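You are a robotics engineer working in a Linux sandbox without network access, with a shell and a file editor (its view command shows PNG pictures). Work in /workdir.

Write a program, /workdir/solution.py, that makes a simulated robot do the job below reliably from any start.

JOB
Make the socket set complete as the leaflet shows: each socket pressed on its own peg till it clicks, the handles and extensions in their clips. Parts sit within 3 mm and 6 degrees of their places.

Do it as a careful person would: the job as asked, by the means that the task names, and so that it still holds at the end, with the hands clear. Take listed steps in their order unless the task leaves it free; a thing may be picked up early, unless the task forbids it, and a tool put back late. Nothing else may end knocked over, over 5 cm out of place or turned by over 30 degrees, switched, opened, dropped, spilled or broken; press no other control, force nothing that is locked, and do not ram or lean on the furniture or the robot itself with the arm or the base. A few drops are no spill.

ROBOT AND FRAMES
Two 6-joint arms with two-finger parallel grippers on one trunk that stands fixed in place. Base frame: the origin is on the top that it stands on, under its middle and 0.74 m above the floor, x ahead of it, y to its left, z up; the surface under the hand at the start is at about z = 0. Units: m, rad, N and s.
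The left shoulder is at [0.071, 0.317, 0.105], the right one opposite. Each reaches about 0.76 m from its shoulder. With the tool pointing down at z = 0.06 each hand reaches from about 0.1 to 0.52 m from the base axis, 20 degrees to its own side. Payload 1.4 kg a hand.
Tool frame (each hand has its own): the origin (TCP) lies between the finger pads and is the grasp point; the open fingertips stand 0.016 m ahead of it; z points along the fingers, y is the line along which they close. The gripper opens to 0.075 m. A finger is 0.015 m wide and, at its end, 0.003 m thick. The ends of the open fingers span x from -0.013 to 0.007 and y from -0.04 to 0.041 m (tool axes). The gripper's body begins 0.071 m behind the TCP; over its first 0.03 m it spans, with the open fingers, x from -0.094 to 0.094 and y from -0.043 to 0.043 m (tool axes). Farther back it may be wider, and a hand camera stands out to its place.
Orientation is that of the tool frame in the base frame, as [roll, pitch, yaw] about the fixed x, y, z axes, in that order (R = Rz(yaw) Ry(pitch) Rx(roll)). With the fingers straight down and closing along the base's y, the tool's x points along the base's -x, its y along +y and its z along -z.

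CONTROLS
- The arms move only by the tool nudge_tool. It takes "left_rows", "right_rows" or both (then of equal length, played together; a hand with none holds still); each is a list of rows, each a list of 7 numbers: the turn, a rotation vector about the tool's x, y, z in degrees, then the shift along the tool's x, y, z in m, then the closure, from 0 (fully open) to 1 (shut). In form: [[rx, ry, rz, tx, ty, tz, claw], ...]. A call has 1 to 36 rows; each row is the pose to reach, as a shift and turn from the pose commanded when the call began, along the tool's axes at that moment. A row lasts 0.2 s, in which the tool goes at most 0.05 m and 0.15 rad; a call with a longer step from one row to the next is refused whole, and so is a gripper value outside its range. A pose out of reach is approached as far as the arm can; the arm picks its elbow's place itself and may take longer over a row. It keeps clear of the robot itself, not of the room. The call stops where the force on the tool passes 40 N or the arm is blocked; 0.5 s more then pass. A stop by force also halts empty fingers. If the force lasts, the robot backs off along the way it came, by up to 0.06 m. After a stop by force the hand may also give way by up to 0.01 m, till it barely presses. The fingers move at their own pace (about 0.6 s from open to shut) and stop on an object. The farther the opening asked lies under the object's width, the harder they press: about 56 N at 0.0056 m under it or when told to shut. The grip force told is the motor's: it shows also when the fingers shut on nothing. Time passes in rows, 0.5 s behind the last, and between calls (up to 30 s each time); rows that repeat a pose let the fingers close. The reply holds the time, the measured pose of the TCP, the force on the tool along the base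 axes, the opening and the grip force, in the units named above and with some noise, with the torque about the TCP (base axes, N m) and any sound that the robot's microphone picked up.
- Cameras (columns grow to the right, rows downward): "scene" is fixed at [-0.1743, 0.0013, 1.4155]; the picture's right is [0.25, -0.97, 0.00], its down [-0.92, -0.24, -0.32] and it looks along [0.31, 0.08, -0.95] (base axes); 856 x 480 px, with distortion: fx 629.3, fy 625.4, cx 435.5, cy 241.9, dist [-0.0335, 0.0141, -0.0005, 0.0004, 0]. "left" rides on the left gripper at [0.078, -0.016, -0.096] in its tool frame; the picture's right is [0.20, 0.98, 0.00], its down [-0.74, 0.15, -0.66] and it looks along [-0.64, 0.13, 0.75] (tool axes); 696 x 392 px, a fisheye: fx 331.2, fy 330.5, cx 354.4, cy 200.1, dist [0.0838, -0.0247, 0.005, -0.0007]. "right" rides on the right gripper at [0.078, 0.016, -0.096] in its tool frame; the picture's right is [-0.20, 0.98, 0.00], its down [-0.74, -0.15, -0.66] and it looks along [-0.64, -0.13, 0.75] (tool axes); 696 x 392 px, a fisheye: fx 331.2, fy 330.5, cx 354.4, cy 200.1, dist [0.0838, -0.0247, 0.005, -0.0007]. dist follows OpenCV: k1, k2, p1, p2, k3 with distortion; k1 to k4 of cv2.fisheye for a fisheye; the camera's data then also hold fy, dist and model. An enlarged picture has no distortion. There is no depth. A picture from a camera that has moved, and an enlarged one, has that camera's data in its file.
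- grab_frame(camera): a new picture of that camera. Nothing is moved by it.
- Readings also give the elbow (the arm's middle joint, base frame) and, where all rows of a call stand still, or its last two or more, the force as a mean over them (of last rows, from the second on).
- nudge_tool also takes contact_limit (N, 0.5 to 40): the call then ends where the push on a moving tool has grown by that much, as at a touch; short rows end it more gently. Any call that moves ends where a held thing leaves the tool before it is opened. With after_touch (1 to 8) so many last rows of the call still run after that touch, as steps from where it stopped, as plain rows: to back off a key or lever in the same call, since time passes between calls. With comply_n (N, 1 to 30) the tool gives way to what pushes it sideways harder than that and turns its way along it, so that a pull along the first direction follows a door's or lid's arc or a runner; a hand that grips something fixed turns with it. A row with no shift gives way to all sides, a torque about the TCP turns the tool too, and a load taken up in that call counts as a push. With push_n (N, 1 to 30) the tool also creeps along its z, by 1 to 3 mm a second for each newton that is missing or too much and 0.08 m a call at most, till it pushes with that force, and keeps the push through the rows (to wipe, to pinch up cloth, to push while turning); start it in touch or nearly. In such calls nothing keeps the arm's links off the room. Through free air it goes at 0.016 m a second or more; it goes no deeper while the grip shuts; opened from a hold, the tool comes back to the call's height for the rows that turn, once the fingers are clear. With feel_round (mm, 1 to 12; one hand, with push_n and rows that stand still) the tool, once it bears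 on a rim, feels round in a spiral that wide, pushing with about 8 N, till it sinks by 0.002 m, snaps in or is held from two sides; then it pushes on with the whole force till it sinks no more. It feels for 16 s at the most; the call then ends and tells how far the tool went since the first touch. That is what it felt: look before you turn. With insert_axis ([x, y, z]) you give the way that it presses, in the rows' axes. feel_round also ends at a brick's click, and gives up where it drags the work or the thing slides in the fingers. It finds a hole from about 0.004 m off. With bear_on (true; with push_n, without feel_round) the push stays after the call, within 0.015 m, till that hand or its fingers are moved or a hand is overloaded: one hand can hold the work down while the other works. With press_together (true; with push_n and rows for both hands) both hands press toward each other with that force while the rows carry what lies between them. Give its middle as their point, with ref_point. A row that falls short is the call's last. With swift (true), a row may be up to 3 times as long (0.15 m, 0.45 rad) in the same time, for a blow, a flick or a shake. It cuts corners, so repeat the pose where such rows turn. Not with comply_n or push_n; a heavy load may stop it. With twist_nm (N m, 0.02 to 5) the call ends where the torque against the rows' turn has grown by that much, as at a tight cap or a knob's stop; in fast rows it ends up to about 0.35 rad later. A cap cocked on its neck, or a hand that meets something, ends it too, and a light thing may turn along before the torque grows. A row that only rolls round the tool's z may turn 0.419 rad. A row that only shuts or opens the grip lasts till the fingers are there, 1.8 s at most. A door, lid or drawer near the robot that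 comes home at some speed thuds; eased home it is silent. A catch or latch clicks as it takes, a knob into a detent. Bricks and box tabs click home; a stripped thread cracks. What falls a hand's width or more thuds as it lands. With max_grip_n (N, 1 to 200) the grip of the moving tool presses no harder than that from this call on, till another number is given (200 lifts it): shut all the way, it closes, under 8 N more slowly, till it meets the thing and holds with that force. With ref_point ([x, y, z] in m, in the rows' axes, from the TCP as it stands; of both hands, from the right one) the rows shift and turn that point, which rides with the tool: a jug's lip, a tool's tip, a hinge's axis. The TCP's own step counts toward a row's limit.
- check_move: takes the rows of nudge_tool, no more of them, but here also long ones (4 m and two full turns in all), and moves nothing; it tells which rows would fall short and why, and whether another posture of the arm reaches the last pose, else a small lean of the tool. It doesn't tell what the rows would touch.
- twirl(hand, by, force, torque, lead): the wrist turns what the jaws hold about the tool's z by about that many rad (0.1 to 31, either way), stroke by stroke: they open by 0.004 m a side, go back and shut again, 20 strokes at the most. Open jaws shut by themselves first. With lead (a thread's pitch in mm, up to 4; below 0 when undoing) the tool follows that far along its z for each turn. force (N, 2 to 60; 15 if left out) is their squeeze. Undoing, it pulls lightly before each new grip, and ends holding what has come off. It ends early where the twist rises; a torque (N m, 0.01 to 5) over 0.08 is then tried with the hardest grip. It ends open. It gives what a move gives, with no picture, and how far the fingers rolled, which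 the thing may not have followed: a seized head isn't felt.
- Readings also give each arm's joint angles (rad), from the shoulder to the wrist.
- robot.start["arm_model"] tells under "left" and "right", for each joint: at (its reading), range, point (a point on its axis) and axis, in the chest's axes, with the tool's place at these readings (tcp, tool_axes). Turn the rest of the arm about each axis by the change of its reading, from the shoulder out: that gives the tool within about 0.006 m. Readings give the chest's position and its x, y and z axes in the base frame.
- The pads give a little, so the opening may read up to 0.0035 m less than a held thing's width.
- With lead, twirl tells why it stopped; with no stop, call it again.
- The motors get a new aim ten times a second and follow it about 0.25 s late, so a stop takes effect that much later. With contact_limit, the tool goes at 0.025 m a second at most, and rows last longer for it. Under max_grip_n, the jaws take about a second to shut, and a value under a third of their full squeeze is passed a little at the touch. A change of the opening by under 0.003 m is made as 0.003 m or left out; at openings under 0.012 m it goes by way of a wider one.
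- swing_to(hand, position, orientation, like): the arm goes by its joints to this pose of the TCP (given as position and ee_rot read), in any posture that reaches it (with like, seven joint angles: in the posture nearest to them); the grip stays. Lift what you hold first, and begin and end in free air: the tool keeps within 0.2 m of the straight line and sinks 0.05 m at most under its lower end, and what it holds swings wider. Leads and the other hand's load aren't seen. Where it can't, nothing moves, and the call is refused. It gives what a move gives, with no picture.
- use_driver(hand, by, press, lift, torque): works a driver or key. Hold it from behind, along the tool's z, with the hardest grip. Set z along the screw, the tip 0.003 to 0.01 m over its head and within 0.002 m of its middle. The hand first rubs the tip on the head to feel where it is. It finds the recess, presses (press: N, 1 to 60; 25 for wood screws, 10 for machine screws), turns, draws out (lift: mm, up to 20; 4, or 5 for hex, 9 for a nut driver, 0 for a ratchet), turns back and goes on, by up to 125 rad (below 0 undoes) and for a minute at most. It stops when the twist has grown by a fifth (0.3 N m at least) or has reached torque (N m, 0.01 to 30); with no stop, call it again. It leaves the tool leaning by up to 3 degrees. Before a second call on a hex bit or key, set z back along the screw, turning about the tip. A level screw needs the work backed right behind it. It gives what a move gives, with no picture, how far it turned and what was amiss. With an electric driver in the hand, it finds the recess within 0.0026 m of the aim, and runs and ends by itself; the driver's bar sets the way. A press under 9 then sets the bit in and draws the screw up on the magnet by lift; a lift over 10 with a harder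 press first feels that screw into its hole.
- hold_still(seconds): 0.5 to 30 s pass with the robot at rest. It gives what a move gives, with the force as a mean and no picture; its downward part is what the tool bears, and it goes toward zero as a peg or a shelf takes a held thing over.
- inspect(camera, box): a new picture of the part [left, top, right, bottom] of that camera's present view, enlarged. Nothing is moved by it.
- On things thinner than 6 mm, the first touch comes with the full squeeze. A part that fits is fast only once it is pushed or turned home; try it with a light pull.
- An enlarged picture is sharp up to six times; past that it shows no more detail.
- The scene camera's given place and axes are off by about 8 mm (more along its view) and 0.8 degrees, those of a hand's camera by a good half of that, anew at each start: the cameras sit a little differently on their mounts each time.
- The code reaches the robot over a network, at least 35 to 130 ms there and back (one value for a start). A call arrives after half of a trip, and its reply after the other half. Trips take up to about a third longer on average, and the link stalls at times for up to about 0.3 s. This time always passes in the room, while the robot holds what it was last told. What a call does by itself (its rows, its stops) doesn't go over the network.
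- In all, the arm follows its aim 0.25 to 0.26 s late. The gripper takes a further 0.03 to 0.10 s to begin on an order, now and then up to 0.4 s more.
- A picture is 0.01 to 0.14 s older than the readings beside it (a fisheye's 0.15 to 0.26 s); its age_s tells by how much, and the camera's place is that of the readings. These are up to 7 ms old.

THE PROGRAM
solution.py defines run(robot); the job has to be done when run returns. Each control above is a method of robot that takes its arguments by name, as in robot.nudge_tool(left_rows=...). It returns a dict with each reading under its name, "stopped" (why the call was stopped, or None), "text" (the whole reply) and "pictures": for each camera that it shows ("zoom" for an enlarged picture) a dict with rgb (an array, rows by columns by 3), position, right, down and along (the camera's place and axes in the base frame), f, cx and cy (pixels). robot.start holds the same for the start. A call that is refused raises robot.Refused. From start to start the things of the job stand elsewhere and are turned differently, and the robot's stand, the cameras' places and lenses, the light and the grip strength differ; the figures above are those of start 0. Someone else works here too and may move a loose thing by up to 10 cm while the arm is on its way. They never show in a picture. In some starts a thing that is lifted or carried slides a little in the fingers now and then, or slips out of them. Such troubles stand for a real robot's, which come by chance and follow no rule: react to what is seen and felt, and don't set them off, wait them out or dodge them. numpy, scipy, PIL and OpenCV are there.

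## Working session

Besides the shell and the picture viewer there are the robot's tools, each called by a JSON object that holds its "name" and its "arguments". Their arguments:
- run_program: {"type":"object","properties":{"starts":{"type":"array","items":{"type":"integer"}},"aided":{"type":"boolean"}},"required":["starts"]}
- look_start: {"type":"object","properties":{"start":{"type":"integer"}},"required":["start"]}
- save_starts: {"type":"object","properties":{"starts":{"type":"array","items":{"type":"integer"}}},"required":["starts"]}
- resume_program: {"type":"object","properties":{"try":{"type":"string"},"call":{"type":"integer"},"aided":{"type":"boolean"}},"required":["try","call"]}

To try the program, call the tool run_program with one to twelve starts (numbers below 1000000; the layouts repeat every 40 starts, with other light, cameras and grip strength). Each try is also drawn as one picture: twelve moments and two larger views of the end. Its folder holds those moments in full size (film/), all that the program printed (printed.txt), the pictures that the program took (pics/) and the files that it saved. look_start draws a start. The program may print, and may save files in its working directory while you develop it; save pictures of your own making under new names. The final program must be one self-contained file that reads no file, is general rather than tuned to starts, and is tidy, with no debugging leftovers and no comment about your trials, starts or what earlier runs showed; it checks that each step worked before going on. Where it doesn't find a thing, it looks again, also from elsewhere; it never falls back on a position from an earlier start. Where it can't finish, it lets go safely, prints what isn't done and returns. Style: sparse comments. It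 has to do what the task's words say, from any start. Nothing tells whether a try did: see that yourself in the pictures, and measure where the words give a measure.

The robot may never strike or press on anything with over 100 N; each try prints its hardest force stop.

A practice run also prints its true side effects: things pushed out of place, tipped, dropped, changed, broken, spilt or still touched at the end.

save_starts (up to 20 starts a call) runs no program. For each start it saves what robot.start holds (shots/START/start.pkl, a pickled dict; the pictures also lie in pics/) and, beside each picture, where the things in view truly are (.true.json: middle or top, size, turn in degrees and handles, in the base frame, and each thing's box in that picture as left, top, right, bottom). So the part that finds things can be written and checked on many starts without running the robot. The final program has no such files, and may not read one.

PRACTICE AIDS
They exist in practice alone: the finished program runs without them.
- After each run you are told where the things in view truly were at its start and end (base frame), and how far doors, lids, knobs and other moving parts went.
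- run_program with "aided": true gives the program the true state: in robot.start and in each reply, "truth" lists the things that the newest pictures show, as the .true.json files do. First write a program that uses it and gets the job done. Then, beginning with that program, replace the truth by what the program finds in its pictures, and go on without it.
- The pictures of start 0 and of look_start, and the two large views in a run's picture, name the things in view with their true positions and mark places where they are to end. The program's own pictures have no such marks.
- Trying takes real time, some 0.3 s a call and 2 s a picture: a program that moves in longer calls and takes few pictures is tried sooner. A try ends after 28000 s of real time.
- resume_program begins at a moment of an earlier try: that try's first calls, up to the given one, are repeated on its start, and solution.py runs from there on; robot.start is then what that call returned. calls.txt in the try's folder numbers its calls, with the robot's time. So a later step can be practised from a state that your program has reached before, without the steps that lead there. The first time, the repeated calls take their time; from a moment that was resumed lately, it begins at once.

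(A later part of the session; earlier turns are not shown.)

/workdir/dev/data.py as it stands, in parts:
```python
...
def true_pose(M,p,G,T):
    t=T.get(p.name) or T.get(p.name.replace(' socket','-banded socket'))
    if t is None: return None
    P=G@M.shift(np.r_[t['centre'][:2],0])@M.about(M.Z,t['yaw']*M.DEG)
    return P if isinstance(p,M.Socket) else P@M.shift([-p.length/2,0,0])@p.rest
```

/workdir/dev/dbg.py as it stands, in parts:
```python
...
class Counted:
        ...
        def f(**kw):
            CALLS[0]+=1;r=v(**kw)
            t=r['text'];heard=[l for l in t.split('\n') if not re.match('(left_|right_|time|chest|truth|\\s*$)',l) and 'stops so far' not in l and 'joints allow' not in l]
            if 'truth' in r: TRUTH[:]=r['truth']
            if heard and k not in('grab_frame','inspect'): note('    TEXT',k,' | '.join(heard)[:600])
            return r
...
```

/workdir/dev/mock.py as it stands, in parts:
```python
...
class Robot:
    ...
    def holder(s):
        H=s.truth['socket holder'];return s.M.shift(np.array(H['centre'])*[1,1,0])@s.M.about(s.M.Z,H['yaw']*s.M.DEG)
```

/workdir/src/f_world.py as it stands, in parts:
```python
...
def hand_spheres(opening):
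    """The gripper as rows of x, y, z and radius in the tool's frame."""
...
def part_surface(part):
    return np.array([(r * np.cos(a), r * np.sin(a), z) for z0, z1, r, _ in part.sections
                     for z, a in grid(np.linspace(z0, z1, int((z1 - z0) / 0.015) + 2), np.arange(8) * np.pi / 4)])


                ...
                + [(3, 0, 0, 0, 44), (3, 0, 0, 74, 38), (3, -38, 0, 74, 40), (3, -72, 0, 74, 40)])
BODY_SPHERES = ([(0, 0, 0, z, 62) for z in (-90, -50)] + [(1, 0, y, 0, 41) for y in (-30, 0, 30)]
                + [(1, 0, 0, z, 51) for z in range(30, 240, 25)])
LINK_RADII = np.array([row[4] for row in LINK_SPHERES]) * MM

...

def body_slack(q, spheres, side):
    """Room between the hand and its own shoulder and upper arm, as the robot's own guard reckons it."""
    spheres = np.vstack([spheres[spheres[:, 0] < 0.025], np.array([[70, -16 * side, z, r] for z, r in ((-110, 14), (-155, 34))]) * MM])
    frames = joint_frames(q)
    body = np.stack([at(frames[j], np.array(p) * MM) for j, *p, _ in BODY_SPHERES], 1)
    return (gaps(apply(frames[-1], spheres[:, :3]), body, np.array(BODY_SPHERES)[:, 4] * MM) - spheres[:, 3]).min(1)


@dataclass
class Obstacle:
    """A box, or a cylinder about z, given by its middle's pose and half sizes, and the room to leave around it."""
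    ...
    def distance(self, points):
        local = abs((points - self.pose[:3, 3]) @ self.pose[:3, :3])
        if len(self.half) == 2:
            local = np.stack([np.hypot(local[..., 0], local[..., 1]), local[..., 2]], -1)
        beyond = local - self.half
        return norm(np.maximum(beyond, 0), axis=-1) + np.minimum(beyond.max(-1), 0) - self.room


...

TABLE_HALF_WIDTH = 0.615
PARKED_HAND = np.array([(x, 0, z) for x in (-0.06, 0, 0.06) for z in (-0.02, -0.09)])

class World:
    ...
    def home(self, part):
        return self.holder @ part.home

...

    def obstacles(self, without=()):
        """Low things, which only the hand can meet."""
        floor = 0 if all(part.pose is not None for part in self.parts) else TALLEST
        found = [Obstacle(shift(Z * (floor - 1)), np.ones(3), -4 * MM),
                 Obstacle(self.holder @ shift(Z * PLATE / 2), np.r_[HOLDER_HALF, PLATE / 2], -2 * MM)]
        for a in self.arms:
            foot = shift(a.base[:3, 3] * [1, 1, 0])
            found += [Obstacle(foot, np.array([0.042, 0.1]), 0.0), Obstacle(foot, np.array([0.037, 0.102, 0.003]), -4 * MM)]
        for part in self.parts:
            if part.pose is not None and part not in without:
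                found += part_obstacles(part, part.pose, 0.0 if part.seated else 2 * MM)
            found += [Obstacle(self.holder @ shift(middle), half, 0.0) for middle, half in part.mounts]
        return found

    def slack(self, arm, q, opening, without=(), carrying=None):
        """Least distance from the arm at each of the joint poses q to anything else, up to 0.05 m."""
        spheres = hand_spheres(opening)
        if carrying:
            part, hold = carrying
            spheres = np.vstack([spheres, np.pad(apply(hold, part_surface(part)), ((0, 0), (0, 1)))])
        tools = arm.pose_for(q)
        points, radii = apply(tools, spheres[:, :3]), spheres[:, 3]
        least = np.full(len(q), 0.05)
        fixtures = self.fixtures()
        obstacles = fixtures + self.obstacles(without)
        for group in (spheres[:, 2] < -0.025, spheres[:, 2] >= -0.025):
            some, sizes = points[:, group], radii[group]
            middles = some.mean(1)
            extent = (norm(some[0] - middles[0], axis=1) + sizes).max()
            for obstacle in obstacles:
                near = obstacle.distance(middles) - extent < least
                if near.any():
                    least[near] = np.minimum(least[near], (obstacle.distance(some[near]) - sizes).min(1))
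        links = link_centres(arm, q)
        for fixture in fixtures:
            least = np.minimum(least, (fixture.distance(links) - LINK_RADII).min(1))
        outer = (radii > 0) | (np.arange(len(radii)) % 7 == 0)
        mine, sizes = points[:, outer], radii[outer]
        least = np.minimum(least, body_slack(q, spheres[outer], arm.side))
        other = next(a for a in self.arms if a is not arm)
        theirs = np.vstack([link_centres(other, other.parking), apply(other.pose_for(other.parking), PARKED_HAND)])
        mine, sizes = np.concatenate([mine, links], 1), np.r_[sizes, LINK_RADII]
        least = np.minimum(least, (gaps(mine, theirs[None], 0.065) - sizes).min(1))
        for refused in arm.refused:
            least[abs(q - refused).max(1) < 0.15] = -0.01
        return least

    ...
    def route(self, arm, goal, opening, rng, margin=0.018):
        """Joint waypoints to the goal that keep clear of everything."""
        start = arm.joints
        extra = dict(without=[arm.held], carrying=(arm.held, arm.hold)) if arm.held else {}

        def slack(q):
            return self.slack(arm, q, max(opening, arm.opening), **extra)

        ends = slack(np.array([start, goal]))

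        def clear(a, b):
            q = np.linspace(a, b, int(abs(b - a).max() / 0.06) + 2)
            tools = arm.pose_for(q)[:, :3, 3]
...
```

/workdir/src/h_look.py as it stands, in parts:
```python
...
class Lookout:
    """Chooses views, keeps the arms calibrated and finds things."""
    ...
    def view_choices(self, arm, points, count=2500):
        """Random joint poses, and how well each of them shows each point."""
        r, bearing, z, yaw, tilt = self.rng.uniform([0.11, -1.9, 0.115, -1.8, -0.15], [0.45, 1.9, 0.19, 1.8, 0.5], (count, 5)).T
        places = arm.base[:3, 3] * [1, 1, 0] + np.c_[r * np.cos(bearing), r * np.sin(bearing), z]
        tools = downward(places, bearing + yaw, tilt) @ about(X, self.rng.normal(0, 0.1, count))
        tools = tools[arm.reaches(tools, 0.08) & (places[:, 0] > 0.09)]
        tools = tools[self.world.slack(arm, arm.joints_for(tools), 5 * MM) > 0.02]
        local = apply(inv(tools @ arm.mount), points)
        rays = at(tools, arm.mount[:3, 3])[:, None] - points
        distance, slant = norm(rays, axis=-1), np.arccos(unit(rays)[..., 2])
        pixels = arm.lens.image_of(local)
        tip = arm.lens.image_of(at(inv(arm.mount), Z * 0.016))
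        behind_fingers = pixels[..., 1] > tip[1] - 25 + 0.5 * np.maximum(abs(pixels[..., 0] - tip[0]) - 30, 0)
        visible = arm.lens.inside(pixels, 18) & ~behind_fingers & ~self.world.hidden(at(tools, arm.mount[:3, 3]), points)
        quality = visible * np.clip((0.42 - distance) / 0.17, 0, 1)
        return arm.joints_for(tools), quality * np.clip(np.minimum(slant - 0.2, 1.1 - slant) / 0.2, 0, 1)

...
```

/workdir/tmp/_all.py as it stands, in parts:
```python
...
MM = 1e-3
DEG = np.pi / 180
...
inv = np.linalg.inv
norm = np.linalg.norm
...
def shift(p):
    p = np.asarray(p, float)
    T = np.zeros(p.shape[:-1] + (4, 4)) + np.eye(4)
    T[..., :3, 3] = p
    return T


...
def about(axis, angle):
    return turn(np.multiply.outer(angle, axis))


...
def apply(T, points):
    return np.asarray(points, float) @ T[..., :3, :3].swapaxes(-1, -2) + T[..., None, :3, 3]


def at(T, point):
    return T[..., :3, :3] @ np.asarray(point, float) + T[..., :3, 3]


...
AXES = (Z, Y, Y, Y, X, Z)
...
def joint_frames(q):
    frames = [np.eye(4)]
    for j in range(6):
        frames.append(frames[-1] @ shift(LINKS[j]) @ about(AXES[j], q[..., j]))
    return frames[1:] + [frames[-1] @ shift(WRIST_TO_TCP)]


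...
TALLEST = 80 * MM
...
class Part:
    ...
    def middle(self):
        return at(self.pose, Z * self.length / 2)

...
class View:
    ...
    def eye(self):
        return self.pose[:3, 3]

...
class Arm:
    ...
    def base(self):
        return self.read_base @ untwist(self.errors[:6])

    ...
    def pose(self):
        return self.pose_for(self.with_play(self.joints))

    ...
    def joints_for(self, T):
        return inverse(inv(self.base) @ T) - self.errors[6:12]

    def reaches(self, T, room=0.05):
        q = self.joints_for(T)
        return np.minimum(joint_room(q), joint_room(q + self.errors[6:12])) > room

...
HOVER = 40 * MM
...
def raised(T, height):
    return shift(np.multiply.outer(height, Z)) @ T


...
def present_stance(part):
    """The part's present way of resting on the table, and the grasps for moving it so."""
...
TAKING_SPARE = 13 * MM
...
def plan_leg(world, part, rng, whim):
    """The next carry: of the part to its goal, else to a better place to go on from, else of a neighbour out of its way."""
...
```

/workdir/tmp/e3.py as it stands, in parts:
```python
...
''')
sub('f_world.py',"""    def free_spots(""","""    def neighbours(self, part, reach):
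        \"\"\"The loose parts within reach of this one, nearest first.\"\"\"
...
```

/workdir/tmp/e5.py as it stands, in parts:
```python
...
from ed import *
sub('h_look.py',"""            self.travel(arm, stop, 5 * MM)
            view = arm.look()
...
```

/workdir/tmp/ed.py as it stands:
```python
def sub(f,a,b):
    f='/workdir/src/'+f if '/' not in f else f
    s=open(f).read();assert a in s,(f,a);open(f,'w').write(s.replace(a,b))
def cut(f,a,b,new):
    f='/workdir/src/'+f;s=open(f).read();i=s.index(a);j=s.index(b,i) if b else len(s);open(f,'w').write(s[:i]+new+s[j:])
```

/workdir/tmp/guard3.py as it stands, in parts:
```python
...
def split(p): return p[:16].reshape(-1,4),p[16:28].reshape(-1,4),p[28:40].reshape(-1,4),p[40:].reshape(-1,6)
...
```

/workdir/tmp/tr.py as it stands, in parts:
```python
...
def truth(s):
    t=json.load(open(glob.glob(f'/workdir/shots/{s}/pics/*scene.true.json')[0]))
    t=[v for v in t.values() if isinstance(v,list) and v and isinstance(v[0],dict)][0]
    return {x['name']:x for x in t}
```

```bash
cd /workdir && ls -t tmp | head -20; cat tmp/guard.py; ls runs | tail -12; cat tmp/ed.py; cat tmp/t_fall.py; grep -rh "meet the robot" runs/035_start52/notes.txt runs/035_start46/notes.txt | cut -c1-400 | sort | uniq -c | sort -rn | head -8
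```

```text
_all.py
hold_eval.py
hold_035_start55.pkl
hold_035_start40.pkl
hold_data.py
g0.txt
g1.txt
guard4.py
guard0.npy
guard1.npy
guard3.py
guard.py
guard2.py
t_b.py
e5.py
t_chk.py
e4.py
a.png
m11.py
m10.py
import sys,re;sys.path[:0]=['/workdir/dev']
from logs import *
M=load();from _all import *
np.set_printoptions(precision=1,suppress=True,linewidth=200)
D=pickle.load(open('/workdir/runs/036_start52/guard.pkl','rb'));B=[]
for side,op,q,txt in D:
    m=re.search(r"\(row (\d+): the arm would meet the robot's body; short by ([\d.]+) m",txt)
    if not m or int(m[1])<3: continue
    k=int(m[1])-1;d=float(m[2]);f=np.clip(d/.005,0,1.5)
    B.append((side,op,q[k]+(q[k-1]-q[k])*f))
side,op,Q=map(np.array,zip(*B))
if __name__=='__main__':
  for o in np.unique(op):
    k=op==o;s=body_slack(Q[k],hand_spheres(o),side[k][0])/MM;print(o,k.sum(),np.percentile(s,[0,5,25,50,75,95,100]))
  import matplotlib;matplotlib.use('Agg');import matplotlib.pyplot as P
  T=forward(Q);s=np.array([body_slack(q[None],hand_spheres(o),sd)[0] for sd,o,q in B])/MM
  f,ax=P.subplots(2,3,figsize=(15,8));pitch=np.pi-Q[:,1:4].sum(1)
  for a,(x,n) in zip(ax.flat,((T[:,2,3],'z'),(Q[:,5],'q6'),(pitch,'pitch'),(Q[:,4],'q5'),(Q[:,2],'q3'),(Q[:,3],'q4'))): a.scatter(x,s,c=op,s=9);a.set_title(n)
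  P.tight_layout();P.savefig('tmp/a.png',dpi=80)
028_start73
029_start73
030_start73
031_start73
032_start73
033_start73
034_start73
035_start40
035_start46
035_start52
035_start55
036_start52
def sub(f,a,b):
    f='/workdir/src/'+f if '/' not in f else f
    s=open(f).read();assert a in s,(f,a);open(f,'w').write(s.replace(a,b))
def cut(f,a,b,new):
    f='/workdir/src/'+f;s=open(f).read();i=s.index(a);j=s.index(b,i) if b else len(s);open(f,'w').write(s[:i]+new+s[j:])
import sys,time;sys.path[:0]=['/workdir/dev']
from logs import *
M=load();from _all import *
job=offline(M,'031_start73',111);w=job.world;rng=np.random.default_rng(int(sys.argv[1]))
for trial in range(int(sys.argv[2])):
    p=w.parts[rng.integers(16)];old=p.pose;inv_=rng.random()<.25
    st=shift(Z*p.length)@about(X,np.pi) if inv_ else shift(Z*p.radius)@LYING
    while True:
        T=shift(old[:3,3]+np.r_[rng.normal(0,.03,2),0])@about(Z,rng.uniform(0,6.28))@st
        ax=apply(T,np.outer(np.linspace(0,p.length,5),Z))
        if min(o.distance(ax).min() for o in w.fixtures()+w.obstacles([p])[1:])>p.radius: break
    p.pose=T;s=f'{p.name} {"inv" if inv_ else "lying"} {np.round(T[:2,3],2)}';t=time.time()
    try:
        for _ in range(6):
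            leg=plan_leg(w,p,job.rng,0);s+=f' {leg.arm.hand[0]}{leg.merit:.0f}/{np.degrees(np.arctan2(leg.grasp.hold[0,2],-leg.grasp.hold[2,2])):.0f}'
            if leg.rest is None: break
            if leg.part is not p: s+='(other)';leg.part.pose=leg.rest;continue
            p.pose=leg.rest if leg.rest[2,2]<.9 else shift(leg.rest[:3,3]*[1,1,0])
    except Trouble as e: s+=' XXX'
    p.pose=old;print(s,round(time.time()-t),'s',flush=True)
      1 212     TEXT nudge_tool right hand out of reach, approached as far as the arm can: row 2 (row 2: the arm would meet the robot's body; short by 0.015 m and 0.0 rad)
      1 208     TEXT nudge_tool right hand out of reach, approached as far as the arm can: row 34 (row 34: the arm would meet the robot's body; short by 0.006 m and 0.07 rad)
      1 206     TEXT nudge_tool right hand out of reach, approached as far as the arm can: row 1 (row 1: the arm would meet the robot's body; short by 0.005 m and 0.07 rad)
      1 203     TEXT nudge_tool right hand out of reach, approached as far as the arm can: row 2 (row 2: the arm would meet the robot's body; short by 0.003 m and 0.0 rad)
      1 202     TEXT nudge_tool right hand out of reach, approached as far as the arm can: row 2 (row 2: the arm would meet the robot's body; short by 0.003 m and 0.0 rad)
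      1 201     TEXT nudge_tool right hand out of reach, approached as far as the arm can: row 1 (row 1: the arm would meet the robot's body; short by 0.016 m and 0.0 rad)
      1 197     TEXT nudge_tool right hand out of reach, approached as far as the arm can: row 2 (row 2: the arm would meet the robot's body; short by 0.009 m and 0.0 rad)
      1 196     TEXT nudge_tool right hand out of reach, approached as far as the arm can: row 3 (row 3: the arm would meet the robot's body; short by 0.007 m and 0.035 rad)
```

```bash
cd /workdir && cat tmp/guard4.py; cat tmp/g0.txt | tail -20; cat dev/data.py dev/mock.py; cat tmp/t_plan.py; cat tmp/_all.py | head -5 | cut -c1-300
```

```text
from guard import *
import time
F=joint_frames(Q);T=F[-1];REL=[T,inv(F[1])@T]
# x,y,z,r ; kinds: finger(+-,opening) body(+-) camera(side)
H=np.array([[0,-3,5,11],[-29,1,-27,15],[-6,14,-60,16],[-55,41,-78,10],[-7,33,-80,11],[-45,2,-167,34],[80,19,-113,19],[79,7,-125,11]],float)
boxes=np.array([[-3,-69,25,102,22,6],[0,0,12,12,40,32],[-8,122,21,6,142,23]],float);FR=[0,1,1]
p0=np.r_[H.ravel(),boxes.ravel()]
def model(p):
    h,bx=p[:32].reshape(-1,4),p[32:].reshape(-1,6);n=len(Q);S=[]
    for s in(1,-1):
        a=np.tile(h[:6],(n,1,1));a[:,:3,1]+=op[:,None]*500;a[:,:,1]*=s;S.append(a)
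    a=np.tile(h[6:],(n,1,1));a[:,:,1]*=-side[:,None];S.append(a);S=np.concatenate(S,1)
    P=[S[...,:3]@R[:,:3,:3].swapaxes(1,2)+R[:,None,:3,3]*1e3 for R in REL];out=[]
    for j,(x,z,hx,hy,hz,r) in zip(FR,bx):
        e=abs(P[j]-[x,0,z])-np.abs([hx,hy,hz]);out.append(norm(np.maximum(e,0),axis=-1)+np.minimum(e.max(-1),0)-r-S[...,3])
    return np.min(out,(0,2))
def res(p): m=model(p);return np.r_[np.where(m>0,1.5*m,m),(p-p0)*.06]
best=None;rng=np.random.default_rng(int(sys.argv[1]));t=time.time()
while time.time()-t<100:
    x=p0 if best is None else best.x+rng.normal(0,7,len(p0))*(rng.random(len(p0))<.4)
    r=least_squares(res,x,loss='soft_l1',f_scale=3,max_nfev=25)
    if best is None or r.cost<best.cost: best=r
x=np.round(best.x);print(best.cost,np.percentile(model(x),[0,1,5,25,50,75,95,99,100]),x[:32].reshape(-1,4).astype(int).tolist(),x[32:].reshape(-1,6).astype(int).tolist())
1755.9874500840926 [-10.3  -6.8  -4.5  -1.7  -0.2   1.2   3.1   4.9   8.8] [[-1, -2, -3, 15], [-35, -3, -59, 32], [0, 16, -55, 14], [-55, 31, -77, 17], [-5, 38, -75, 9], [-47, -6, -177, 32], [84, 19, -112, 18], [73, 0, -111, 3]] [[-3, -77, 20, 83, 24, 21], [-9, 22, 8, 0, 23, 46], [-15, 115, 30, -9, 144, 18]]
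import sys;sys.path[:0]=['/workdir/dev','/workdir/tmp']
from mock import *
import cv2
def views(M,run):
    D=pickle.load(open(f'/workdir/runs/{run}/log.pkl','rb'));out=[]
    for v in D['views']:
        w=M.View.__new__(M.View);w.lens=v['lens'];w.rgb=v['rgb'];w.size=np.array(w.rgb.shape[1::-1]);w.pose=v['pose'];w.tool=v['tool'];w.hand=v['hand'];w.joints=v['joints'];out.append(w)
    n=int(run.split('start')[1])%40;T=truth(n);H=T['socket holder']
    Ht=M.shift(np.array(H['centre'])*[1,1,0])@M.about(M.Z,H['yaw']*M.DEG);G=D['holder']@M.inv(Ht)
    return out,D,G,T
RUNS=['013_start3','015_start55','015_start105']+[f'016_start{n}' for n in(40,52,73,69,62,46)]
def coded(M,run):
    V,D,G,T=views(M,run)
    for h in('left','right'):
        vs=[v for v in V if v.hand==h];g=M.white_balance(vs[:10],D['holder'])
        for v in vs: v.codes=M.colour_codes(v,g,M.hand_cover(v,0.005));v.gain=g
    return V,D,G,T
def true_pose(M,p,G,T):
    t=T.get(p.name) or T.get(p.name.replace(' socket','-banded socket'))
    if t is None: return None
    P=G@M.shift(np.r_[t['centre'][:2],0])@M.about(M.Z,t['yaw']*M.DEG)
    return P if isinstance(p,M.Socket) else P@M.shift([-p.length/2,0,0])@p.rest
import sys,pickle,glob,time,copy;sys.path[:0]=['/workdir/tmp']
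from tr import truth
def load(extra=''):
    ns={};src=''.join(open(f).read() for f in sorted(glob.glob('/workdir/src/*.py')))+extra
    open('/workdir/tmp/_all.py','w').write(src);import importlib,_all;return importlib.reload(_all)
import numpy as np
from scipy.spatial.transform import Rotation
class Robot:
    class Refused(Exception): pass
    def __init__(s,M,n):
        s.M=M;s.start=pickle.load(open(f'/workdir/shots/{n%40}/start.pkl','rb'));s.truth=truth(n%40);s.calls=0;s.rows=0
        s.arms={h:M.Arm(s,h) for h in('left','right')};s.cmd={h:a.read_pose() for h,a in s.arms.items()}
        s.q={h:a.joints for h,a in s.arms.items()};s.width={h:0.075 for h in s.arms};s.trace=[];s.grip={h:0 for h in s.arms}
    def T(s,h): return s.arms[h].read_base@s.M.forward(s.q[h])
    def reply(s):
        r=dict(stopped=None,text='',time=s.rows*0.2);s.calls+=1
        for h in s.arms:
            T=s.T(h);r[h+'_position']=T[:3,3].tolist();r[h+'_ee_rot']=Rotation.from_matrix(T[:3,:3]).as_euler('xyz').tolist()
            r[h+'_joint angles']=[0]*7;r[h+'_gripper_width']=max(s.width[h],s.grip[h]);r[h+'_ft_force']=[0,0,0]
        return r
    def to(s,h,T):
        M=s.M;q=M.inverse(M.inv(s.arms[h].read_base)@T);assert M.joint_room(q)>-1e-3,('short',q)
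        F=M.Arm.FRICTION;s.q[h]=np.clip(s.q[h],q-F,q+F);s.cmd[h]=T;s.trace.append((h,s.q[h]))
    def nudge_tool(s,left_rows=None,right_rows=None,**kw):
        h='left' if left_rows else 'right';rows=np.array(left_rows or right_rows);M=s.M;T0=s.cmd[h];assert len(rows)<=36
        for r in rows:
            T=T0@M.shift(r[3:6])@M.turn(r[:3]*M.DEG);d=M.twist(M.inv(s.cmd[h])@T)
            assert M.norm(d[:3])<=0.05 and M.norm(d[3:])<=0.15 and 0<=r[6]<=1,(d,r)
            s.to(h,T);s.width[h]=(1-r[6])*0.075;s.rows+=1
        return s.reply()
    def swing_to(s,hand,position,orientation,like=None):
        T=s.M.shift(position);T[:3,:3]=Rotation.from_euler('xyz',orientation).as_matrix();s.to(hand,T);return s.reply()
    def pic(s,camera):
        p=dict(s.start['pictures'][camera])
        if camera!='scene':
            T=s.T(camera)@s.arms[camera].read_mount;p.update(position=T[:3,3],right=T[:3,0],down=T[:3,1],along=T[:3,2])
        return p
    def grab_frame(s,camera): s.calls+=1;return dict(pictures={camera:s.pic(camera)})
    def inspect(s,camera,box): s.calls+=1;return dict(pictures={'zoom':s.pic(camera)})
    def holder(s):
        H=s.truth['socket holder'];return s.M.shift(np.array(H['centre'])*[1,1,0])@s.M.about(s.M.Z,H['yaw']*s.M.DEG)
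import sys;sys.path[:0]=['/workdir/dev']
from data import *
M=load();from _all import *
for run in RUNS[int(sys.argv[1]):int(sys.argv[2])]:
    D=pickle.load(open(f'runs/{run}/log.pkl','rb'));F=pickle.load(open(f'runs/{run}/found.pkl','rb'))
    r=Robot(M,int(run.split('start')[1]));L=Lookout(r);w=L.world;w.holder=D['holder'];w.table_middle=w.holder[:3,3];w.surveyed=True
    w.leaflet=D.get('leaflet',w.holder@shift(Y*.16));t=time.time();s=run
    for a,e in zip(L.arms,D['errors']):a.errors=e
    for p in w.parts:p.pose=F[p.name]
    for p in w.parts:
        s+=' '+p.name[:3]+':'
        try:
            for _ in range(4):
                leg=plan_leg(w,p,L.rng);s+=f'{leg.arm.hand[0]}{leg.merit:.0f}'
                if leg.rest is None: break
                p.pose=leg.rest
        except Trouble as e: s+='XXX'
        p.pose=w.home(p);p.seated=True
    print(s,round(time.time()-t))
"""Completes the socket set with both arms, guided by the hand cameras.

Poses are 4x4 matrices. Each arm is calibrated against the printed holder, so that both work in the holder's world.
"""
from dataclasses import dataclass
```

```bash
cd /workdir && cat > tmp/e6.py <<'EOF'
import sys;sys.path[:0]=['/workdir/tmp']
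from ed import *
cut('f_world.py','BODY_SPHERES = (','LINK_RADII','')
cut('f_world.py','def body_slack','@dataclass\nclass Obstacle','')
sub('f_world.py','''TABLE_HALF_WIDTH = 0.615
''','''def rounded_box(x, z, *sizes):
    return Obstacle(shift([x * MM, 0, z * MM]), np.multiply(sizes[:3], MM), sizes[3] * MM)


def guard_slack(q, opening, side, load):
    """Room from the hand and its load to the arm's own foot and upper arm, as the robot's guard reckons it."""
    y = opening / 2 / MM
    half = np.array([(-1, y - 2, -3, 15), (-35, y - 3, -59, 32), (0, y + 16, -55, 14), (-55, 31, -77, 17), (-5, 38, -75, 9), (-47, 6, -177, 32)])
    spheres = np.vstack([np.vstack([half, half * [1, -1, 1, 1], (84, -19 * side, -112, 18), (73, 0, -111, 3)]) * MM, load])
    frames = joint_frames(q)
    points = apply(frames[-1], spheres[:, :3])
    turned = apply(inv(frames[1]), points)
    distances = [rounded_box(-3, -77, 20, 83, 24, 21).distance(points), rounded_box(-9, 22, 8, 0, 23, 46).distance(turned),
                 rounded_box(-15, 115, 30, 9, 144, 18).distance(turned)]
    return (distances - spheres[:, 3]).min((0, 2)) - 6 * MM


TABLE_HALF_WIDTH = 0.615
''')
sub('f_world.py','''    def obstacles(self, without=()):
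        """Low things, which only the hand can meet."""
        floor = 0 if all(part.pose is not None for part in self.parts) else TALLEST
''','''    def obstacles(self, without=(), wary=False):
        """Low things, which only the hand can meet. If wary, a part that is missing may stand anywhere."""
        floor = TALLEST * (wary and any(part.pose is None for part in self.parts))
''')
sub('f_world.py','''    def slack(self, arm, q, opening, without=(), carrying=None):
        """Least distance from the arm at each of the joint poses q to anything else, up to 0.05 m."""
        spheres = hand_spheres(opening)
        if carrying:
            part, hold = carrying
            spheres = np.vstack([spheres, np.pad(apply(hold, part_surface(part)), ((0, 0), (0, 1)))])
''','''    def slack(self, arm, q, opening, without=(), wary=False):
        """Least distance from the arm at each of the joint poses q to anything else, up to 0.05 m."""
        load = np.pad(apply(arm.hold, part_surface(arm.held)), ((0, 0), (0, 1))) if arm.held else np.zeros((0, 4))
        spheres = np.vstack([hand_spheres(opening), load])
''')
sub('f_world.py','obstacles = fixtures + self.obstacles(without)','obstacles = fixtures + self.obstacles([*without, arm.held], wary)')
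sub('f_world.py','body_slack(q, spheres[outer], arm.side)','guard_slack(q, opening, arm.side, load)')
sub('f_world.py','''        extra = dict(without=[arm.held], carrying=(arm.held, arm.hold)) if arm.held else {}
''','')
sub('f_world.py','max(opening, arm.opening), **extra)','max(opening, arm.width if arm.held else arm.opening), wary=True)')
sub('h_look.py','arm.joints_for(tools), 5 * MM) > 0.02','arm.joints_for(tools), 5 * MM, wary=True) > 0.02')
EOF
python tmp/e6.py && cat > tmp/t_plan.py <<'EOF'
import sys;sys.path[:0]=['/workdir/dev']
from data import *
M=load();from _all import *
for n in range(int(sys.argv[1]),int(sys.argv[2])):
    r=Robot(M,n);L=Lookout(r);w=L.world;w.holder=r.holder();w.table_middle=w.holder[:3,3]
    w.leaflet=w.holder@shift(Y*.16);t=time.time();s=str(n)
    for p in w.parts:
        p.pose=true_pose(M,p,np.eye(4),r.truth)
        if p.pose is None: p.pose=w.home(p);p.seated=True
    for p in w.parts:
        if p.seated: continue
        e=''
        try:
            for _ in range(5):
                leg=plan_leg(w,p,L.rng,0);e+=f'{leg.arm.hand[0]}{leg.merit:.0f}'+'*'*(leg.part is not p)
                if leg.rest is None: break
                leg.part.pose=leg.rest
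        except Trouble: e+=f'XXX{np.round(p.middle[:2],2)}'
        if 'X' in e or '*' in e or leg.merit<6: s+=' '+p.name[:3]+':'+e
        p.pose=w.home(p);p.seated=True
    print(s,round(time.time()-t),flush=True)
EOF
(OMP_NUM_THREADS=1 timeout 550 python tmp/t_plan.py 0 20 > tmp/p0.txt 2>&1 &) ; sleep 2; OMP_NUM_THREADS=1 timeout 550 python tmp/t_plan.py 20 40 > tmp/p1.txt 2>&1; cat tmp/p0.txt tmp/p1.txt
```

```text
0 spi:l5l6 14
1 pin:XXX[ 0.45 -0.26] sho:r5 lon:r3 13
2 sho:r5 lon:r4 11
3 rat:l5 sho:r4 lon:r1 10
4 rat:l4 sho:r6 spi:XXX[0.52 0.4 ] 12
5 sho:r5 13
6 sho:r5r5 18
7 sho:r5 lon:r4l4 15
8 rat:l5 sho:r4 lon:r4 11
9 sho:r6 spi:l4 12
10 sho:r2 lon:r5r5 13
11 rat:l5 sho:r4 lon:r6r6 13
12 sho:r5 lon:r4l4 15
13 sho:r5 spi:l5 lon:r4l4 14
14 sho:r6 lon:r6l6 11
15 sho:r5 spi:XXX[0.51 0.06] lon:r6r6 11
16 rat:l4 sho:r4 spi:l5r5 lon:r4 15
17 rat:l5 sho:r4 lon:r5 10
18 sho:r6 10
19 sho:r6 10
20 rat:l5 sho:r4 lon:r6r6 13
21 whi:XXX[ 0.14 -0.29] sho:r5 lon:r5r5 15
22 sho:r3 lon:r3 13
23 sho:r5 13
24 sho:r6 spi:l5 10
25 rat:l5 sho:r4 lon:r6r6 11
26 rat:l5 sho:r4r4 lon:r6r6 15
27 sho:r6 11
28 sho:r5r5 lon:r3 13
29 sho:r6 spi:XXX[0.48 0.5 ] lon:r6l6 13
30 sho:r5 spi:l6 12
31 sho:r4 lon:r1 10
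32 rat:l5 sho:r6 10
33 sho:r6 spi:XXX[0.48 0.33] lon:r3l3 15
34 sho:r6 18
35 rat:l5 sho:r4 lon:r6r6 12
36 red:XXX[0.14 0.28] sho:r6 lon:r6l6 13
37 sho:r6 lon:r6l6 11
38 sho:r5l5 17
39 sho:r6 spi:l0 10
```

```bash
cd /workdir && awk '/LEG deep blue/{f=1} /LEG ratchet/{f=0} f' runs/035_start55/notes.txt | grep -v " in \[" | cut -c1-170 | head -60
```

```text
418 LEG deep blue socket right 14.6 home
420 spot deep blue socket 0.78 0.0 [0.6, 4.4, 0.0]
420    VS est [-444.1, 90.5, -12.0]
425   width right -1.09 [0.7, 1.6, 1.2] [-0.0, -160.0, -0.0]
428   hold 81.0 0.69 [0.1, -0.6, -0.0] [-0.3, -0.4, -0.8]
430    holder 0.0 117.0 0.74 [-0.4, -0.6, -0.2]
430    VS est [1.1, 0.2, 21.2]
433   down [-2.9, 2.2, 9.9] [0.4, 0.9, 13.2]
434   push 10.0 [-6.7, 3.3, 4.5] [-2.3, 0.7, 25.5]
435   push 18.0 [-6.1, 1.8, 3.1] [-2.4, 0.7, 39.8]
436     TEXT nudge_tool stopped in row 2 (right hand): the force on the tool passed its limit at 40 N (the readings are from after the stop); the commanded pose is now th
437   push 25.0 [-16.2, 4.2, -1.3] [0.3, -0.6, -0.5]
440   hold 32.0 0.29 [0.0, 0.2, -0.0] [-3.4, 0.5, -1.9]
442    holder 0.0 107.0 0.72 [-0.3, -0.0, -0.2]
442    VS est [-1.0, -0.2, 21.9]
444   down [-1.3, -0.5, 6.0] [1.3, 1.2, 9.7]
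445   push 10.0 [-3.3, -0.5, 2.2] [-0.6, 2.0, 22.4]
446   push 18.0 [-4.7, 0.9, -0.5] [-0.6, 1.3, 34.5]
447     TEXT nudge_tool stopped in row 2 (right hand): the force on the tool passed its limit at 44 N (the readings are from after the stop); the commanded pose is now th
448   push 25.0 [1.2, 0.7, 3.9] [-1.9, 0.6, 2.6]
451   hold 24.0 0.22 [-0.3, -0.0, 0.1] [-1.5, 0.0, -1.0]
453    holder 0.0 115.0 0.73 [-0.5, 0.2, -0.3]
453    VS est [-0.3, 0.4, 20.9]
455   down [-1.5, 0.6, 4.8] [-1.3, 0.3, 8.1]
456   push 10.0 [-2.0, 0.7, 2.5] [-0.2, 0.3, 20.8]
457   push 18.0 [-5.1, 1.3, -1.2] [-1.6, 0.7, 30.3]
458     TEXT nudge_tool stopped in row 2 (right hand): the force on the tool passed its limit at 40 N (the readings are from after the stop); the commanded pose is now th
459   push 25.0 [-0.0, 0.2, 4.4] [-1.3, -0.2, 1.2]
467 TROUBLE the deep blue socket does not click home
467 LEG deep blue socket right 14.14 home
469 spot deep blue socket 0.75 0.0 [5.6, 1.9, 0.0]
469    VS est [-445.5, 96.2, -12.0]
474   width right -1.09 [1.0, 0.3, 3.2] [-0.0, -160.0, -0.0]
477   hold 82.0 0.74 [-0.5, -0.8, 0.2] [-3.0, 0.2, -0.8]
479    holder 0.0 124.0 0.75 [-0.3, -0.6, -0.1]
479    VS est [0.3, 1.1, 21.6]
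482   down [-1.3, 0.2, 10.2] [-0.3, 0.2, 12.6]
483   push 10.0 [-5.1, 1.0, 4.9] [-3.0, 0.6, 27.2]
484   push 18.0 [-4.9, 0.4, 3.9] [-3.1, 0.8, 38.6]
485     TEXT nudge_tool stopped in row 2 (right hand): the force on the tool passed its limit at 43 N (the readings are from after the stop); the commanded pose is now th
486   push 25.0 [-0.7, -0.8, 10.6] [1.3, -0.3, 1.2]
489   hold 71.0 0.65 [-0.1, -0.5, 0.0] [0.1, 0.2, -0.8]
491    holder 0.0 124.0 0.75 [-0.4, -0.4, -0.2]
491    VS est [-1.5, -0.5, 22.6]
493   down [-1.1, 1.1, 10.7] [-0.8, -0.8, 14.1]
494   push 10.0 [-4.6, 3.0, 5.2] [-4.5, 0.9, 26.2]
495   push 18.0 [-4.4, 2.8, 4.6] [-3.9, -1.5, 36.1]
496     TEXT nudge_tool stopped in row 2 (right hand): the force on the tool passed its limit at 45 N (the readings are from after the stop); the commanded pose is now th
497   push 25.0 [-0.9, 0.7, 11.2] [-0.3, 0.7, 1.2]
500   hold 86.0 0.8 [-0.0, 0.3, 0.0] [-0.3, -0.0, 0.7]
502    holder 0.0 115.0 0.72 [-1.7, -0.6, 0.1]
502    VS est [0.4, 0.1, 21.3]
507   down [-2.4, 1.3, 9.9] [0.2, 1.9, 13.2]
508   push 10.0 [-6.1, 2.6, 4.6] [-2.2, 2.8, 24.8]
509   push 18.0 [-5.8, 2.8, 3.8] [-2.3, 3.0, 38.7]
510     TEXT nudge_tool stopped in row 2 (right hand): the force on the tool passed its limit at 43 N (the readings are from after the stop); the commanded pose is now th
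511   push 25.0 [-1.5, 1.2, 10.0] [-0.8, 1.1, 1.2]
518 TROUBLE the deep blue socket does not click home
518 LEG deep blue socket right 14.07 home
520 spot deep blue socket 0.76 0.0 [-0.6, -5.6, 0.0]
```

```bash
cd /workdir && cat tmp/tr.py; python - <<'EOF'
import sys;sys.path[:0]=['/workdir/dev']
from data import *
M=load();from _all import *
for n in (1,4,15,21,29,33,36):
    r=Robot(M,n);print(n,[np.round(a.read_base[:3,3],3).tolist() for a in r.arms.values()],[(k[:9],np.round(v['centre'][:2],3).tolist(),round(v['yaw'])) for k,v in r.truth.items() if any(s in k for s in('holder','leaf','spin','pink','white','red-'))])
EOF
grep -h "TEXT" runs/035_start55/notes.txt | grep "passed its" | head -1;  awk '/LEG deep blue/{n++} n>=3&&!/LEG ratchet/{print} /LEG ratchet/{exit}' runs/035_start55/notes.txt | grep -v " in \[" | cut -c1-130 | head -40
```

```text
import json,glob
def truth(s):
    t=json.load(open(glob.glob(f'/workdir/shots/{s}/pics/*scene.true.json')[0]))
    t=[v for v in t.values() if isinstance(v,list) and v and isinstance(v[0],dict)][0]
    return {x['name']:x for x in t}
1 [[0.06, 0.3, 0.105], [0.06, -0.3, 0.105]] [('socket ho', [0.294, -0.106], -93), ('spinner h', [0.456, 0.196], -108), ('red-bande', [0.17, 0.132], -83), ('pink-band', [0.451, -0.257], 148), ('white-ban', [0.162, -0.386], -26)]
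4 [[0.06, 0.3, 0.105], [0.06, -0.3, 0.105]] [('socket ho', [0.287, 0.199], -90), ('spinner h', [0.525, 0.398], -125), ('red-bande', [0.153, 0.443], -99), ('pink-band', [0.391, -0.029], 137), ('white-ban', [0.21, -0.085], -34)]
15 [[0.06, 0.3, 0.105], [0.06, -0.3, 0.105]] [('socket ho', [0.276, -0.224], -85), ('spinner h', [0.513, 0.058], -115), ('red-bande', [0.152, 0.02], -71), ('pink-band', [0.368, -0.457], -177), ('white-ban', [0.161, -0.533], -72)]
21 [[0.06, 0.3, 0.105], [0.06, -0.3, 0.105]] [('socket ho', [0.296, -0.114], -91), ('spinner h', [0.491, 0.2], -103), ('red-bande', [0.173, 0.127], -114), ('pink-band', [0.442, -0.315], -179), ('white-ban', [0.138, -0.289], -53)]
29 [[0.06, 0.3, 0.105], [0.06, -0.3, 0.105]] [('socket ho', [0.27, 0.176], -84), ('spinner h', [0.484, 0.504], -118), ('red-bande', [0.198, 0.419], -97), ('pink-band', [0.376, -0.065], 131), ('white-ban', [0.099, -0.008], -20)]
33 [[0.06, 0.3, 0.105], [0.06, -0.3, 0.105]] [('socket ho', [0.267, 0.081], -85), ('spinner h', [0.483, 0.327], -108), ('red-bande', [0.154, 0.337], -78), ('pink-band', [0.371, -0.164], 126), ('white-ban', [0.181, -0.256], -55)]
36 [[0.06, 0.3, 0.105], [0.06, -0.3, 0.105]] [('socket ho', [0.319, 0.084], -97), ('spinner h', [0.443, 0.379], -92), ('red-bande', [0.144, 0.282], -101), ('pink-band', [0.217, -0.173], 130), ('white-ban', [0.181, -0.255], -83)]
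331     TEXT nudge_tool stopped in row 2 (right hand): the force on the tool passed its limit at 46 N (the readings are from after the stop); the commanded pose is now the measured one
518 LEG deep blue socket right 14.07 home
520 spot deep blue socket 0.76 0.0 [-0.6, -5.6, 0.0]
520    VS est [-439.9, 95.2, -12.0]
523   width right -1.09 [-0.3, -0.3, -0.4] [-0.0, -160.0, -0.0]
526   hold 80.0 0.67 [-0.5, -0.8, 0.2] [-2.6, 0.3, -0.6]
528    holder 0.0 115.0 0.74 [-0.3, -0.3, -0.4]
528    VS est [1.5, -0.5, 21.6]
530   down [-1.2, 0.5, 10.0] [-0.8, -1.3, 13.6]
531   push 10.0 [-4.7, 2.3, 4.5] [-2.9, 0.2, 27.0]
532   push 18.0 [-4.0, 2.8, 3.5] [-3.2, -0.7, 37.4]
533     TEXT nudge_tool stopped in row 2 (right hand): the force on the tool passed its limit at 45 N (the readings are from after
534   push 25.0 [-0.1, 1.4, 10.1] [0.9, 0.9, 1.7]
537   hold 87.0 0.74 [0.1, -0.2, -0.0] [-0.1, -0.3, -0.2]
539    holder 0.0 98.0 0.69 [-0.6, 0.7, -0.2]
539    VS est [1.3, 0.3, 25.4]
542   down [0.4, 0.5, 10.0] [0.6, 0.0, 13.0]
543   push 10.0 [-3.2, 2.4, 4.4] [-3.9, -1.6, 25.7]
544   push 18.0 [-2.7, 2.7, 3.5] [-1.6, 1.0, 39.2]
545     TEXT nudge_tool heard: snap | stopped in row 2 (right hand): the force on the tool passed its limit at 40 N (the readings 
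546   push 25.0 [3.3, -1.5, -2.4] [-0.6, 1.2, 1.3]
550    VS est [0.0, 0.0, 0.0]
550 CHECKPOINT deep blue socket 550
```

```bash
cd /workdir && for r in 031_start73 035_start55 035_start40; do echo $r; grep "LEG\|down \[\|push\|snap\|passed" runs/$r/notes.txt | sed 's/^[0-9]* *//; s/TEXT nudge_tool heard: snap.*/SNAP/; s/TEXT.*passed.*/STOP/; s/ socket//; s/\.0 / /; s/ home//; s/LEG /\n/' | python -c "
import sys,re
s=sys.stdin.read().replace('\n\n','@').replace('\n',' ').split('@')
for l in s:
    if 'push' not in l and 'SNAP' not in l: continue
    l=re.sub(r'-?\d+\.\d+',lambda m:str(round(float(m[0]))),l).replace(', ',',').replace('push ','p').replace('down ','D').replace('] [','|').replace('[',' ').replace(']','')
    print(l[:190])
"; done
```

```text
031_start73
 red left 13 D 0,2,7|1,-1,4 SNAP p10  0,1,-1|3,-2,15
orange left 13 D 0,-1,6|-1,0,5 SNAP p10  0,-3,0|0,0,18
green right 13 D 0,-1,8|0,1,5 SNAP p10  0,0,-1|1,2,18
teal left 15 D 2,-1,4|6,-6,2 p10  2,-1,0|4,-4,13 SNAP p18  2,-2,-4|3,-3,21
blue right 14 D 0,0,7|0,1,6 SNAP p10  -1,2,-2|1,0,18
purple left 14 D 1,1,10|4,-3,9 p10  1,2,9|0,2,22 D -1,3,9|2,-3,9 p10  -3,4,8|-2,2,23 D 1,-1,6|1,1,4 SNAP p10  2,-2,-3|0,2,17
pink right 14 D 0,-2,10|2,0,10 p10  0,-2,8|0,-3,23 D -1,2,5|0,0,5 SNAP p10  -2,3,-4|1,1,18
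brown left 15 D 1,0,5|2,1,7 SNAP p10  1,1,-1|0,0,17
white right 12 D -1,1,7|0,-1,7 SNAP p10  -1,1,-4|-2,-6,16
black left 15 D 2,1,5|1,1,7 SNAP p10  1,1,-1|3,1,20
grey right 14 D 2,-2,9|1,4,8 p10  2,-1,7|-1,-2,19 SNAP p18  -1,-1,-9|1,1,25
deep red left 15 D 1,2,5|3,0,6 SNAP p10  1,2,-1|3,-1,17
deep yellow right 14 D 0,0,7|1,2,5 SNAP p10  0,1,-2|0,1,17
deep green left 15 D 0,0,6|2,-2,6 SNAP p10  2,0,-1|1,2,16
deep blue left 15 D -1,1,10|4,-4,6 p10  -1,2,10|2,0,18 TEXT nudge_tool the left tool went since the first touch:  0,0,0 | heard: snap | stopped in row 10 (left hand): it sank and bears again
035_start55
 red right 15 D 1,3,5|2,1,4 SNAP p10  0,4,-2|4,2,16
orange right 14 D 0,1,8|1,-1,4 SNAP p10  0,2,-1|3,1,17
yellow right 14 D 0,0,6|3,-1,5 SNAP p10  0,1,-2|2,0,17
green right 14 D 0,0,5|0,1,6 SNAP p10  0,3,-2|-1,0,19
teal right 12 D 0,2,7|0,-1,7 SNAP p10  0,1,-1|-1,-1,17
blue right 14 D 1,-1,6|3,-2,7 SNAP p10  2,-1,-2|2,-3,18
purple right 14 D 0,0,7|-1,-1,6 SNAP p10  0,0,-1|0,-2,18
pink right 14 D 0,-2,6|0,-1,6 SNAP p10  0,-1,-2|-1,-2,18
brown right 15 D -2,0,6|0,0,9 SNAP p10  -2,2,0|1,0,20
white right 15 D 0,-1,6|0,1,6 SNAP p10  0,0,-1|-1,2,19
black right 14 D -1,-2,10|-2,0,14 p10  -5,-4,5|-5,-1,26 p18  -4,-5,3|-3,1,39 STOP p25  0,-3,9|0,0,0 D 1,0,4|0,1,8 SNAP p10  1,1,-2|0,-1,19
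grey right 15 D 0,-1,5|-1,1,9 SNAP p10  0,0,-1|-1,2,21
deep red right 15 D 0,0,5|0,0,6 SNAP p10  -1,1,-1|1,2,17
deep yellow right 14 D 0,1,5|0,2,9 SNAP p10  0,1,-1|1,1,18
deep green right 14 D 1,0,5|1,-2,7 SNAP p10  1,0,-1|0,-3,19
deep blue right 15 D -3,2,10|0,1,13 p10  -7,3,4|-2,1,26 p18  -6,2,3|-2,1,40 STOP p25  -16,4,-1|0,-1,0 D -1,0,6|1,1,10 p10  -3,0,2|-1,2,22 p18  -5,1,0|-1,1,34 STOP p25  1,1,4|-2,1,3 D -2,1,5|
deep blue right 14 D -1,0,10|0,0,13 p10  -5,1,5|-3,1,27 p18  -5,0,4|-3,1,39 STOP p25  -1,-1,11|1,0,1 D -1,1,11|-1,-1,14 p10  -5,3,5|-4,1,26 p18  -4,3,5|-4,-2,36 STOP p25  -1,1,11|0,1,1 D -2,
deep blue right 14 D -1,0,10|-1,-1,14 p10  -5,2,4|-3,0,27 p18  -4,3,4|-3,-1,37 STOP p25  0,1,10|1,1,2 D 0,0,10|1,0,13 p10  -3,2,4|-4,-2,26 p18  -3,3,4|-2,1,39 SNAP p25  3,-2,-2|-1,1,1
035_start40
 red left 15 D 0,0,5|2,-1,6 SNAP p10  -1,1,-1|2,0,17
orange left 12 D 0,1,6|-2,1,6 SNAP p10  2,2,-1|-2,1,15
yellow left 14 D 0,0,7|2,-2,6 SNAP p10  0,-1,-1|2,-1,16
green left 14 D -4,1,11|3,-1,13 p10  -5,1,9|0,1,23 D -1,0,7|1,1,5 SNAP p10  0,-1,-2|2,0,17
teal left 14 D -2,1,10|3,-2,12 p10  -3,1,8|-2,0,25 D -1,0,11|2,-2,12 p10  -2,0,9|-1,-2,24 D 1,-1,5|0,0,7 SNAP p10  1,-2,-2|-2,0,18
blue right 14 D 0,0,8|0,1,5 SNAP p10  -1,1,-2|0,0,17
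purple left 14 D 0,0,7|1,-2,7 SNAP p10  -1,0,-2|0,-2,17
pink right 14 D -1,0,6|2,2,8 SNAP p10  -1,1,-2|0,1,20
brown left 14 D 0,0,7|-1,1,7 SNAP p10  0,0,-1|1,0,18
white left 15 D 1,1,5|0,-1,7 SNAP p10  2,1,-2|0,-2,19
black left 15 D 2,0,5|2,-2,7 SNAP p10  2,0,-2|2,-1,18
deep red left 15 D 0,0,6|0,1,8 SNAP p10  2,0,-1|2,1,17
deep yellow right 15 D -1,1,6|3,4,7 SNAP p10  0,3,-2|2,2,18
deep green left 15 D 0,0,7|1,0,6 SNAP p10  0,-1,-2|0,0,17
deep blue left 15 D 1,-1,5|0,-1,6 SNAP p10  1,-2,-3|-2,-2,16
```

```bash
cd /workdir && cat > tmp/stiff.py <<'EOF'
import sys;sys.path[:0]=['/workdir/dev']
from logs import *
M=load();from _all import *
np.set_printoptions(precision=2,suppress=True,linewidth=200)
for run in ('031_start73','035_start55','035_start40'):
    D=pickle.load(open(f'runs/{run}/moves.pkl','rb'))
    for hand in('left','right'):
        E=[];Tq=[]
        for d in D:
            if d['hand']!=hand or abs(d['a']-d['q']).max()<1e-4: continue
            fr=joint_frames(d['q']);p=fr[-1][:3,3]
            tq=np.array([f[:3,:3]@ax@(np.cross(p-f[:3,3],d['F'])+d['M']) for f,ax in zip(fr,AXES)])
            E.append(d['a']-d['q']);Tq.append(-tq)
        E,Tq=np.array(E),np.array(Tq)
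        big=abs(E).max(1)>.04
        out=[]
        for j in range(6):
            k=np.polyfit(E[:,j],Tq[:,j],1);out.append((k[0],np.std(Tq[:,j]-np.polyval(k,E[:,j])),abs(E[:,j]).max()))
        print(run,hand,len(E),big.sum(),*np.array(out).T)
EOF
python tmp/stiff.py
```

```text
031_start73 left 253 19 [ 30.69  52.99  84.52 -16.06   4.72   7.52] [0.25 1.22 0.83 0.92 0.2  0.11] [0.02 0.11 0.08 0.06 0.03 0.02]
031_start73 right 167 13 [32.63 56.98 85.79 -5.56  1.6   6.41] [0.25 1.33 0.88 1.05 0.2  0.11] [0.01 0.14 0.09 0.1  0.02 0.02]
035_start55 left 48 0 [ 24.51 -14.16 101.43 -10.12   6.24   9.57] [0.34 1.13 1.04 1.39 0.18 0.22] [0.01 0.03 0.04 0.04 0.03 0.02]
035_start55 right 455 58 [ 36.79  54.4   82.39 -11.88   1.83   6.94] [0.23 1.33 0.88 1.07 0.2  0.1 ] [0.02 0.1  0.13 0.06 0.04 0.03]
035_start40 left 694 28 [34.48 14.08 96.9  -4.79  1.51  4.94] [0.25 1.18 0.89 1.29 0.25 0.16] [0.03 0.09 0.07 0.06 0.04 0.03]
035_start40 right 316 5 [ 39.83  -1.71 107.97 -17.07   1.73   5.63] [0.28 1.24 0.97 1.52 0.24 0.19] [0.02 0.09 0.07 0.05 0.02 0.04]
```

```bash
cd /workdir && cat > tmp/t_x.py <<'EOF'
import sys;sys.path[:0]=['/workdir/dev']
from data import *
M=load();from _all import *
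np.set_printoptions(precision=1,suppress=True,linewidth=200)
for n,name in ((1,'pink'),(4,'spinner'),(15,'spinner'),(21,'white'),(29,'spinner'),(33,'spinner'),(36,'red s')):
    r=Robot(M,n);L=Lookout(r);w=L.world;w.holder=r.holder();w.table_middle=w.holder[:3,3];w.leaflet=w.holder@shift(Y*.16)
    for p in w.parts:
        p.pose=true_pose(M,p,np.eye(4),r.truth)
        if p.pose is None: p.pose=w.home(p);p.seated=True
    p=next(p for p in w.parts if p.name.startswith(name))
    for o in w.parts[:w.parts.index(p)]: o.pose=w.home(o);o.seated=True
    G=present_stance(p)[1];arm=min(L.arms,key=lambda a:norm(a.base[:3,3]-p.middle))
    spins=np.arange(36 if isinstance(p,Socket) else 1)*10*DEG
    T=((p.pose@about(Z,spins))[None]@inv(np.array([g.hold for g in G]))[:,None]).reshape(-1,4,4)
    ok=arm.reaches(raised(T,-4*MM))&arm.reaches(raised(T,HOVER));print(n,name,'in holder frame',at(inv(w.holder),p.middle)/MM,'reach',ok.sum(),len(ok),[r.truth[k]['centre'] for k in r.truth if 'leaf' in k])
    if ok.any():
        q=arm.joints_for(T[ok]);op=G[0].width+TAKING_SPARE
        g=np.min([guard_slack(arm.joints_for(raised(T[ok],h)),op,arm.side,np.zeros((0,4))) for h in(0,.02,.04)],0)
        s=w.slack(arm,q,op,[p]);w.leaflet=w.leaflet@shift(Y*1);s2=w.slack(arm,q,op,[p])
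        print('   guard',g.max()/MM,'slack',s.max()/MM,'no leaflet',s2.max()/MM)
EOF
python tmp/t_x.py; python - <<'EOF'
import pickle,glob,numpy as np
np.set_printoptions(precision=3,suppress=True)
for f in sorted(glob.glob('/workdir/runs/03[15]*/ck_*.pkl')):
    st=pickle.load(open(f,'rb'))
    if st['calls']<135 and st['world']['leaflet'] is not None:
        T=np.linalg.inv(st['world']['holder'])@st['world']['leaflet'];print(f[14:40],T[:2,3],np.degrees(np.arctan2(T[1,0],T[0,0])).round())
EOF
```

```text
1 pink in holder frame [142.6 164.7  19. ] reach 132 252 []
   guard 215.56720664674603 slack -6.625037483147765 no leaflet 29.00000000000013
4 spinner in holder frame [-199.  238.   13.] reach 6 18 []
   guard 224.4282567671664 slack -31.137015218938974 no leaflet 4.259063011077254
15 spinner in holder frame [-260.3  260.7   13. ] reach 6 18 []
   guard 200.18102170806148 slack 0.4297409192118937 no leaflet 3.987534281777557
21 white in holder frame [ 177.7 -154.9   19. ] reach 111 252 []
   guard -3.947716756293485 slack 4.380404179659101 no leaflet 4.380404179659101
29 spinner in holder frame [-303.8  247.1   13. ] reach 5 18 []
   guard 226.15632297626806 slack -2.2282246444051377 no leaflet 4.259063011077254
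33 spinner in holder frame [-226.2  236.6   13. ] reach 9 18 []
   guard 216.84740365637026 slack -20.142708518401456 no leaflet 6.000000000000002
36 red s in holder frame [-175.2 -197.8   21. ] reach 122 252 []
   guard -0.6835022068399452 slack 8.789113511305224 no leaflet 8.789113511305224
031_start73/ck_111.pkl [0.116 0.198] -4.0
031_start73/ck_129.pkl [0.116 0.198] -4.0
035_start40/ck_109.pkl [-0.01   0.154] 5.0
035_start40/ck_128.pkl [-0.01   0.154] 5.0
035_start46/ck_115.pkl [-0.01   0.149] 0.0
035_start52/ck_110.pkl [0.022 0.175] 3.0
035_start55/ck_115.pkl [0.057 0.187] -17.0
```

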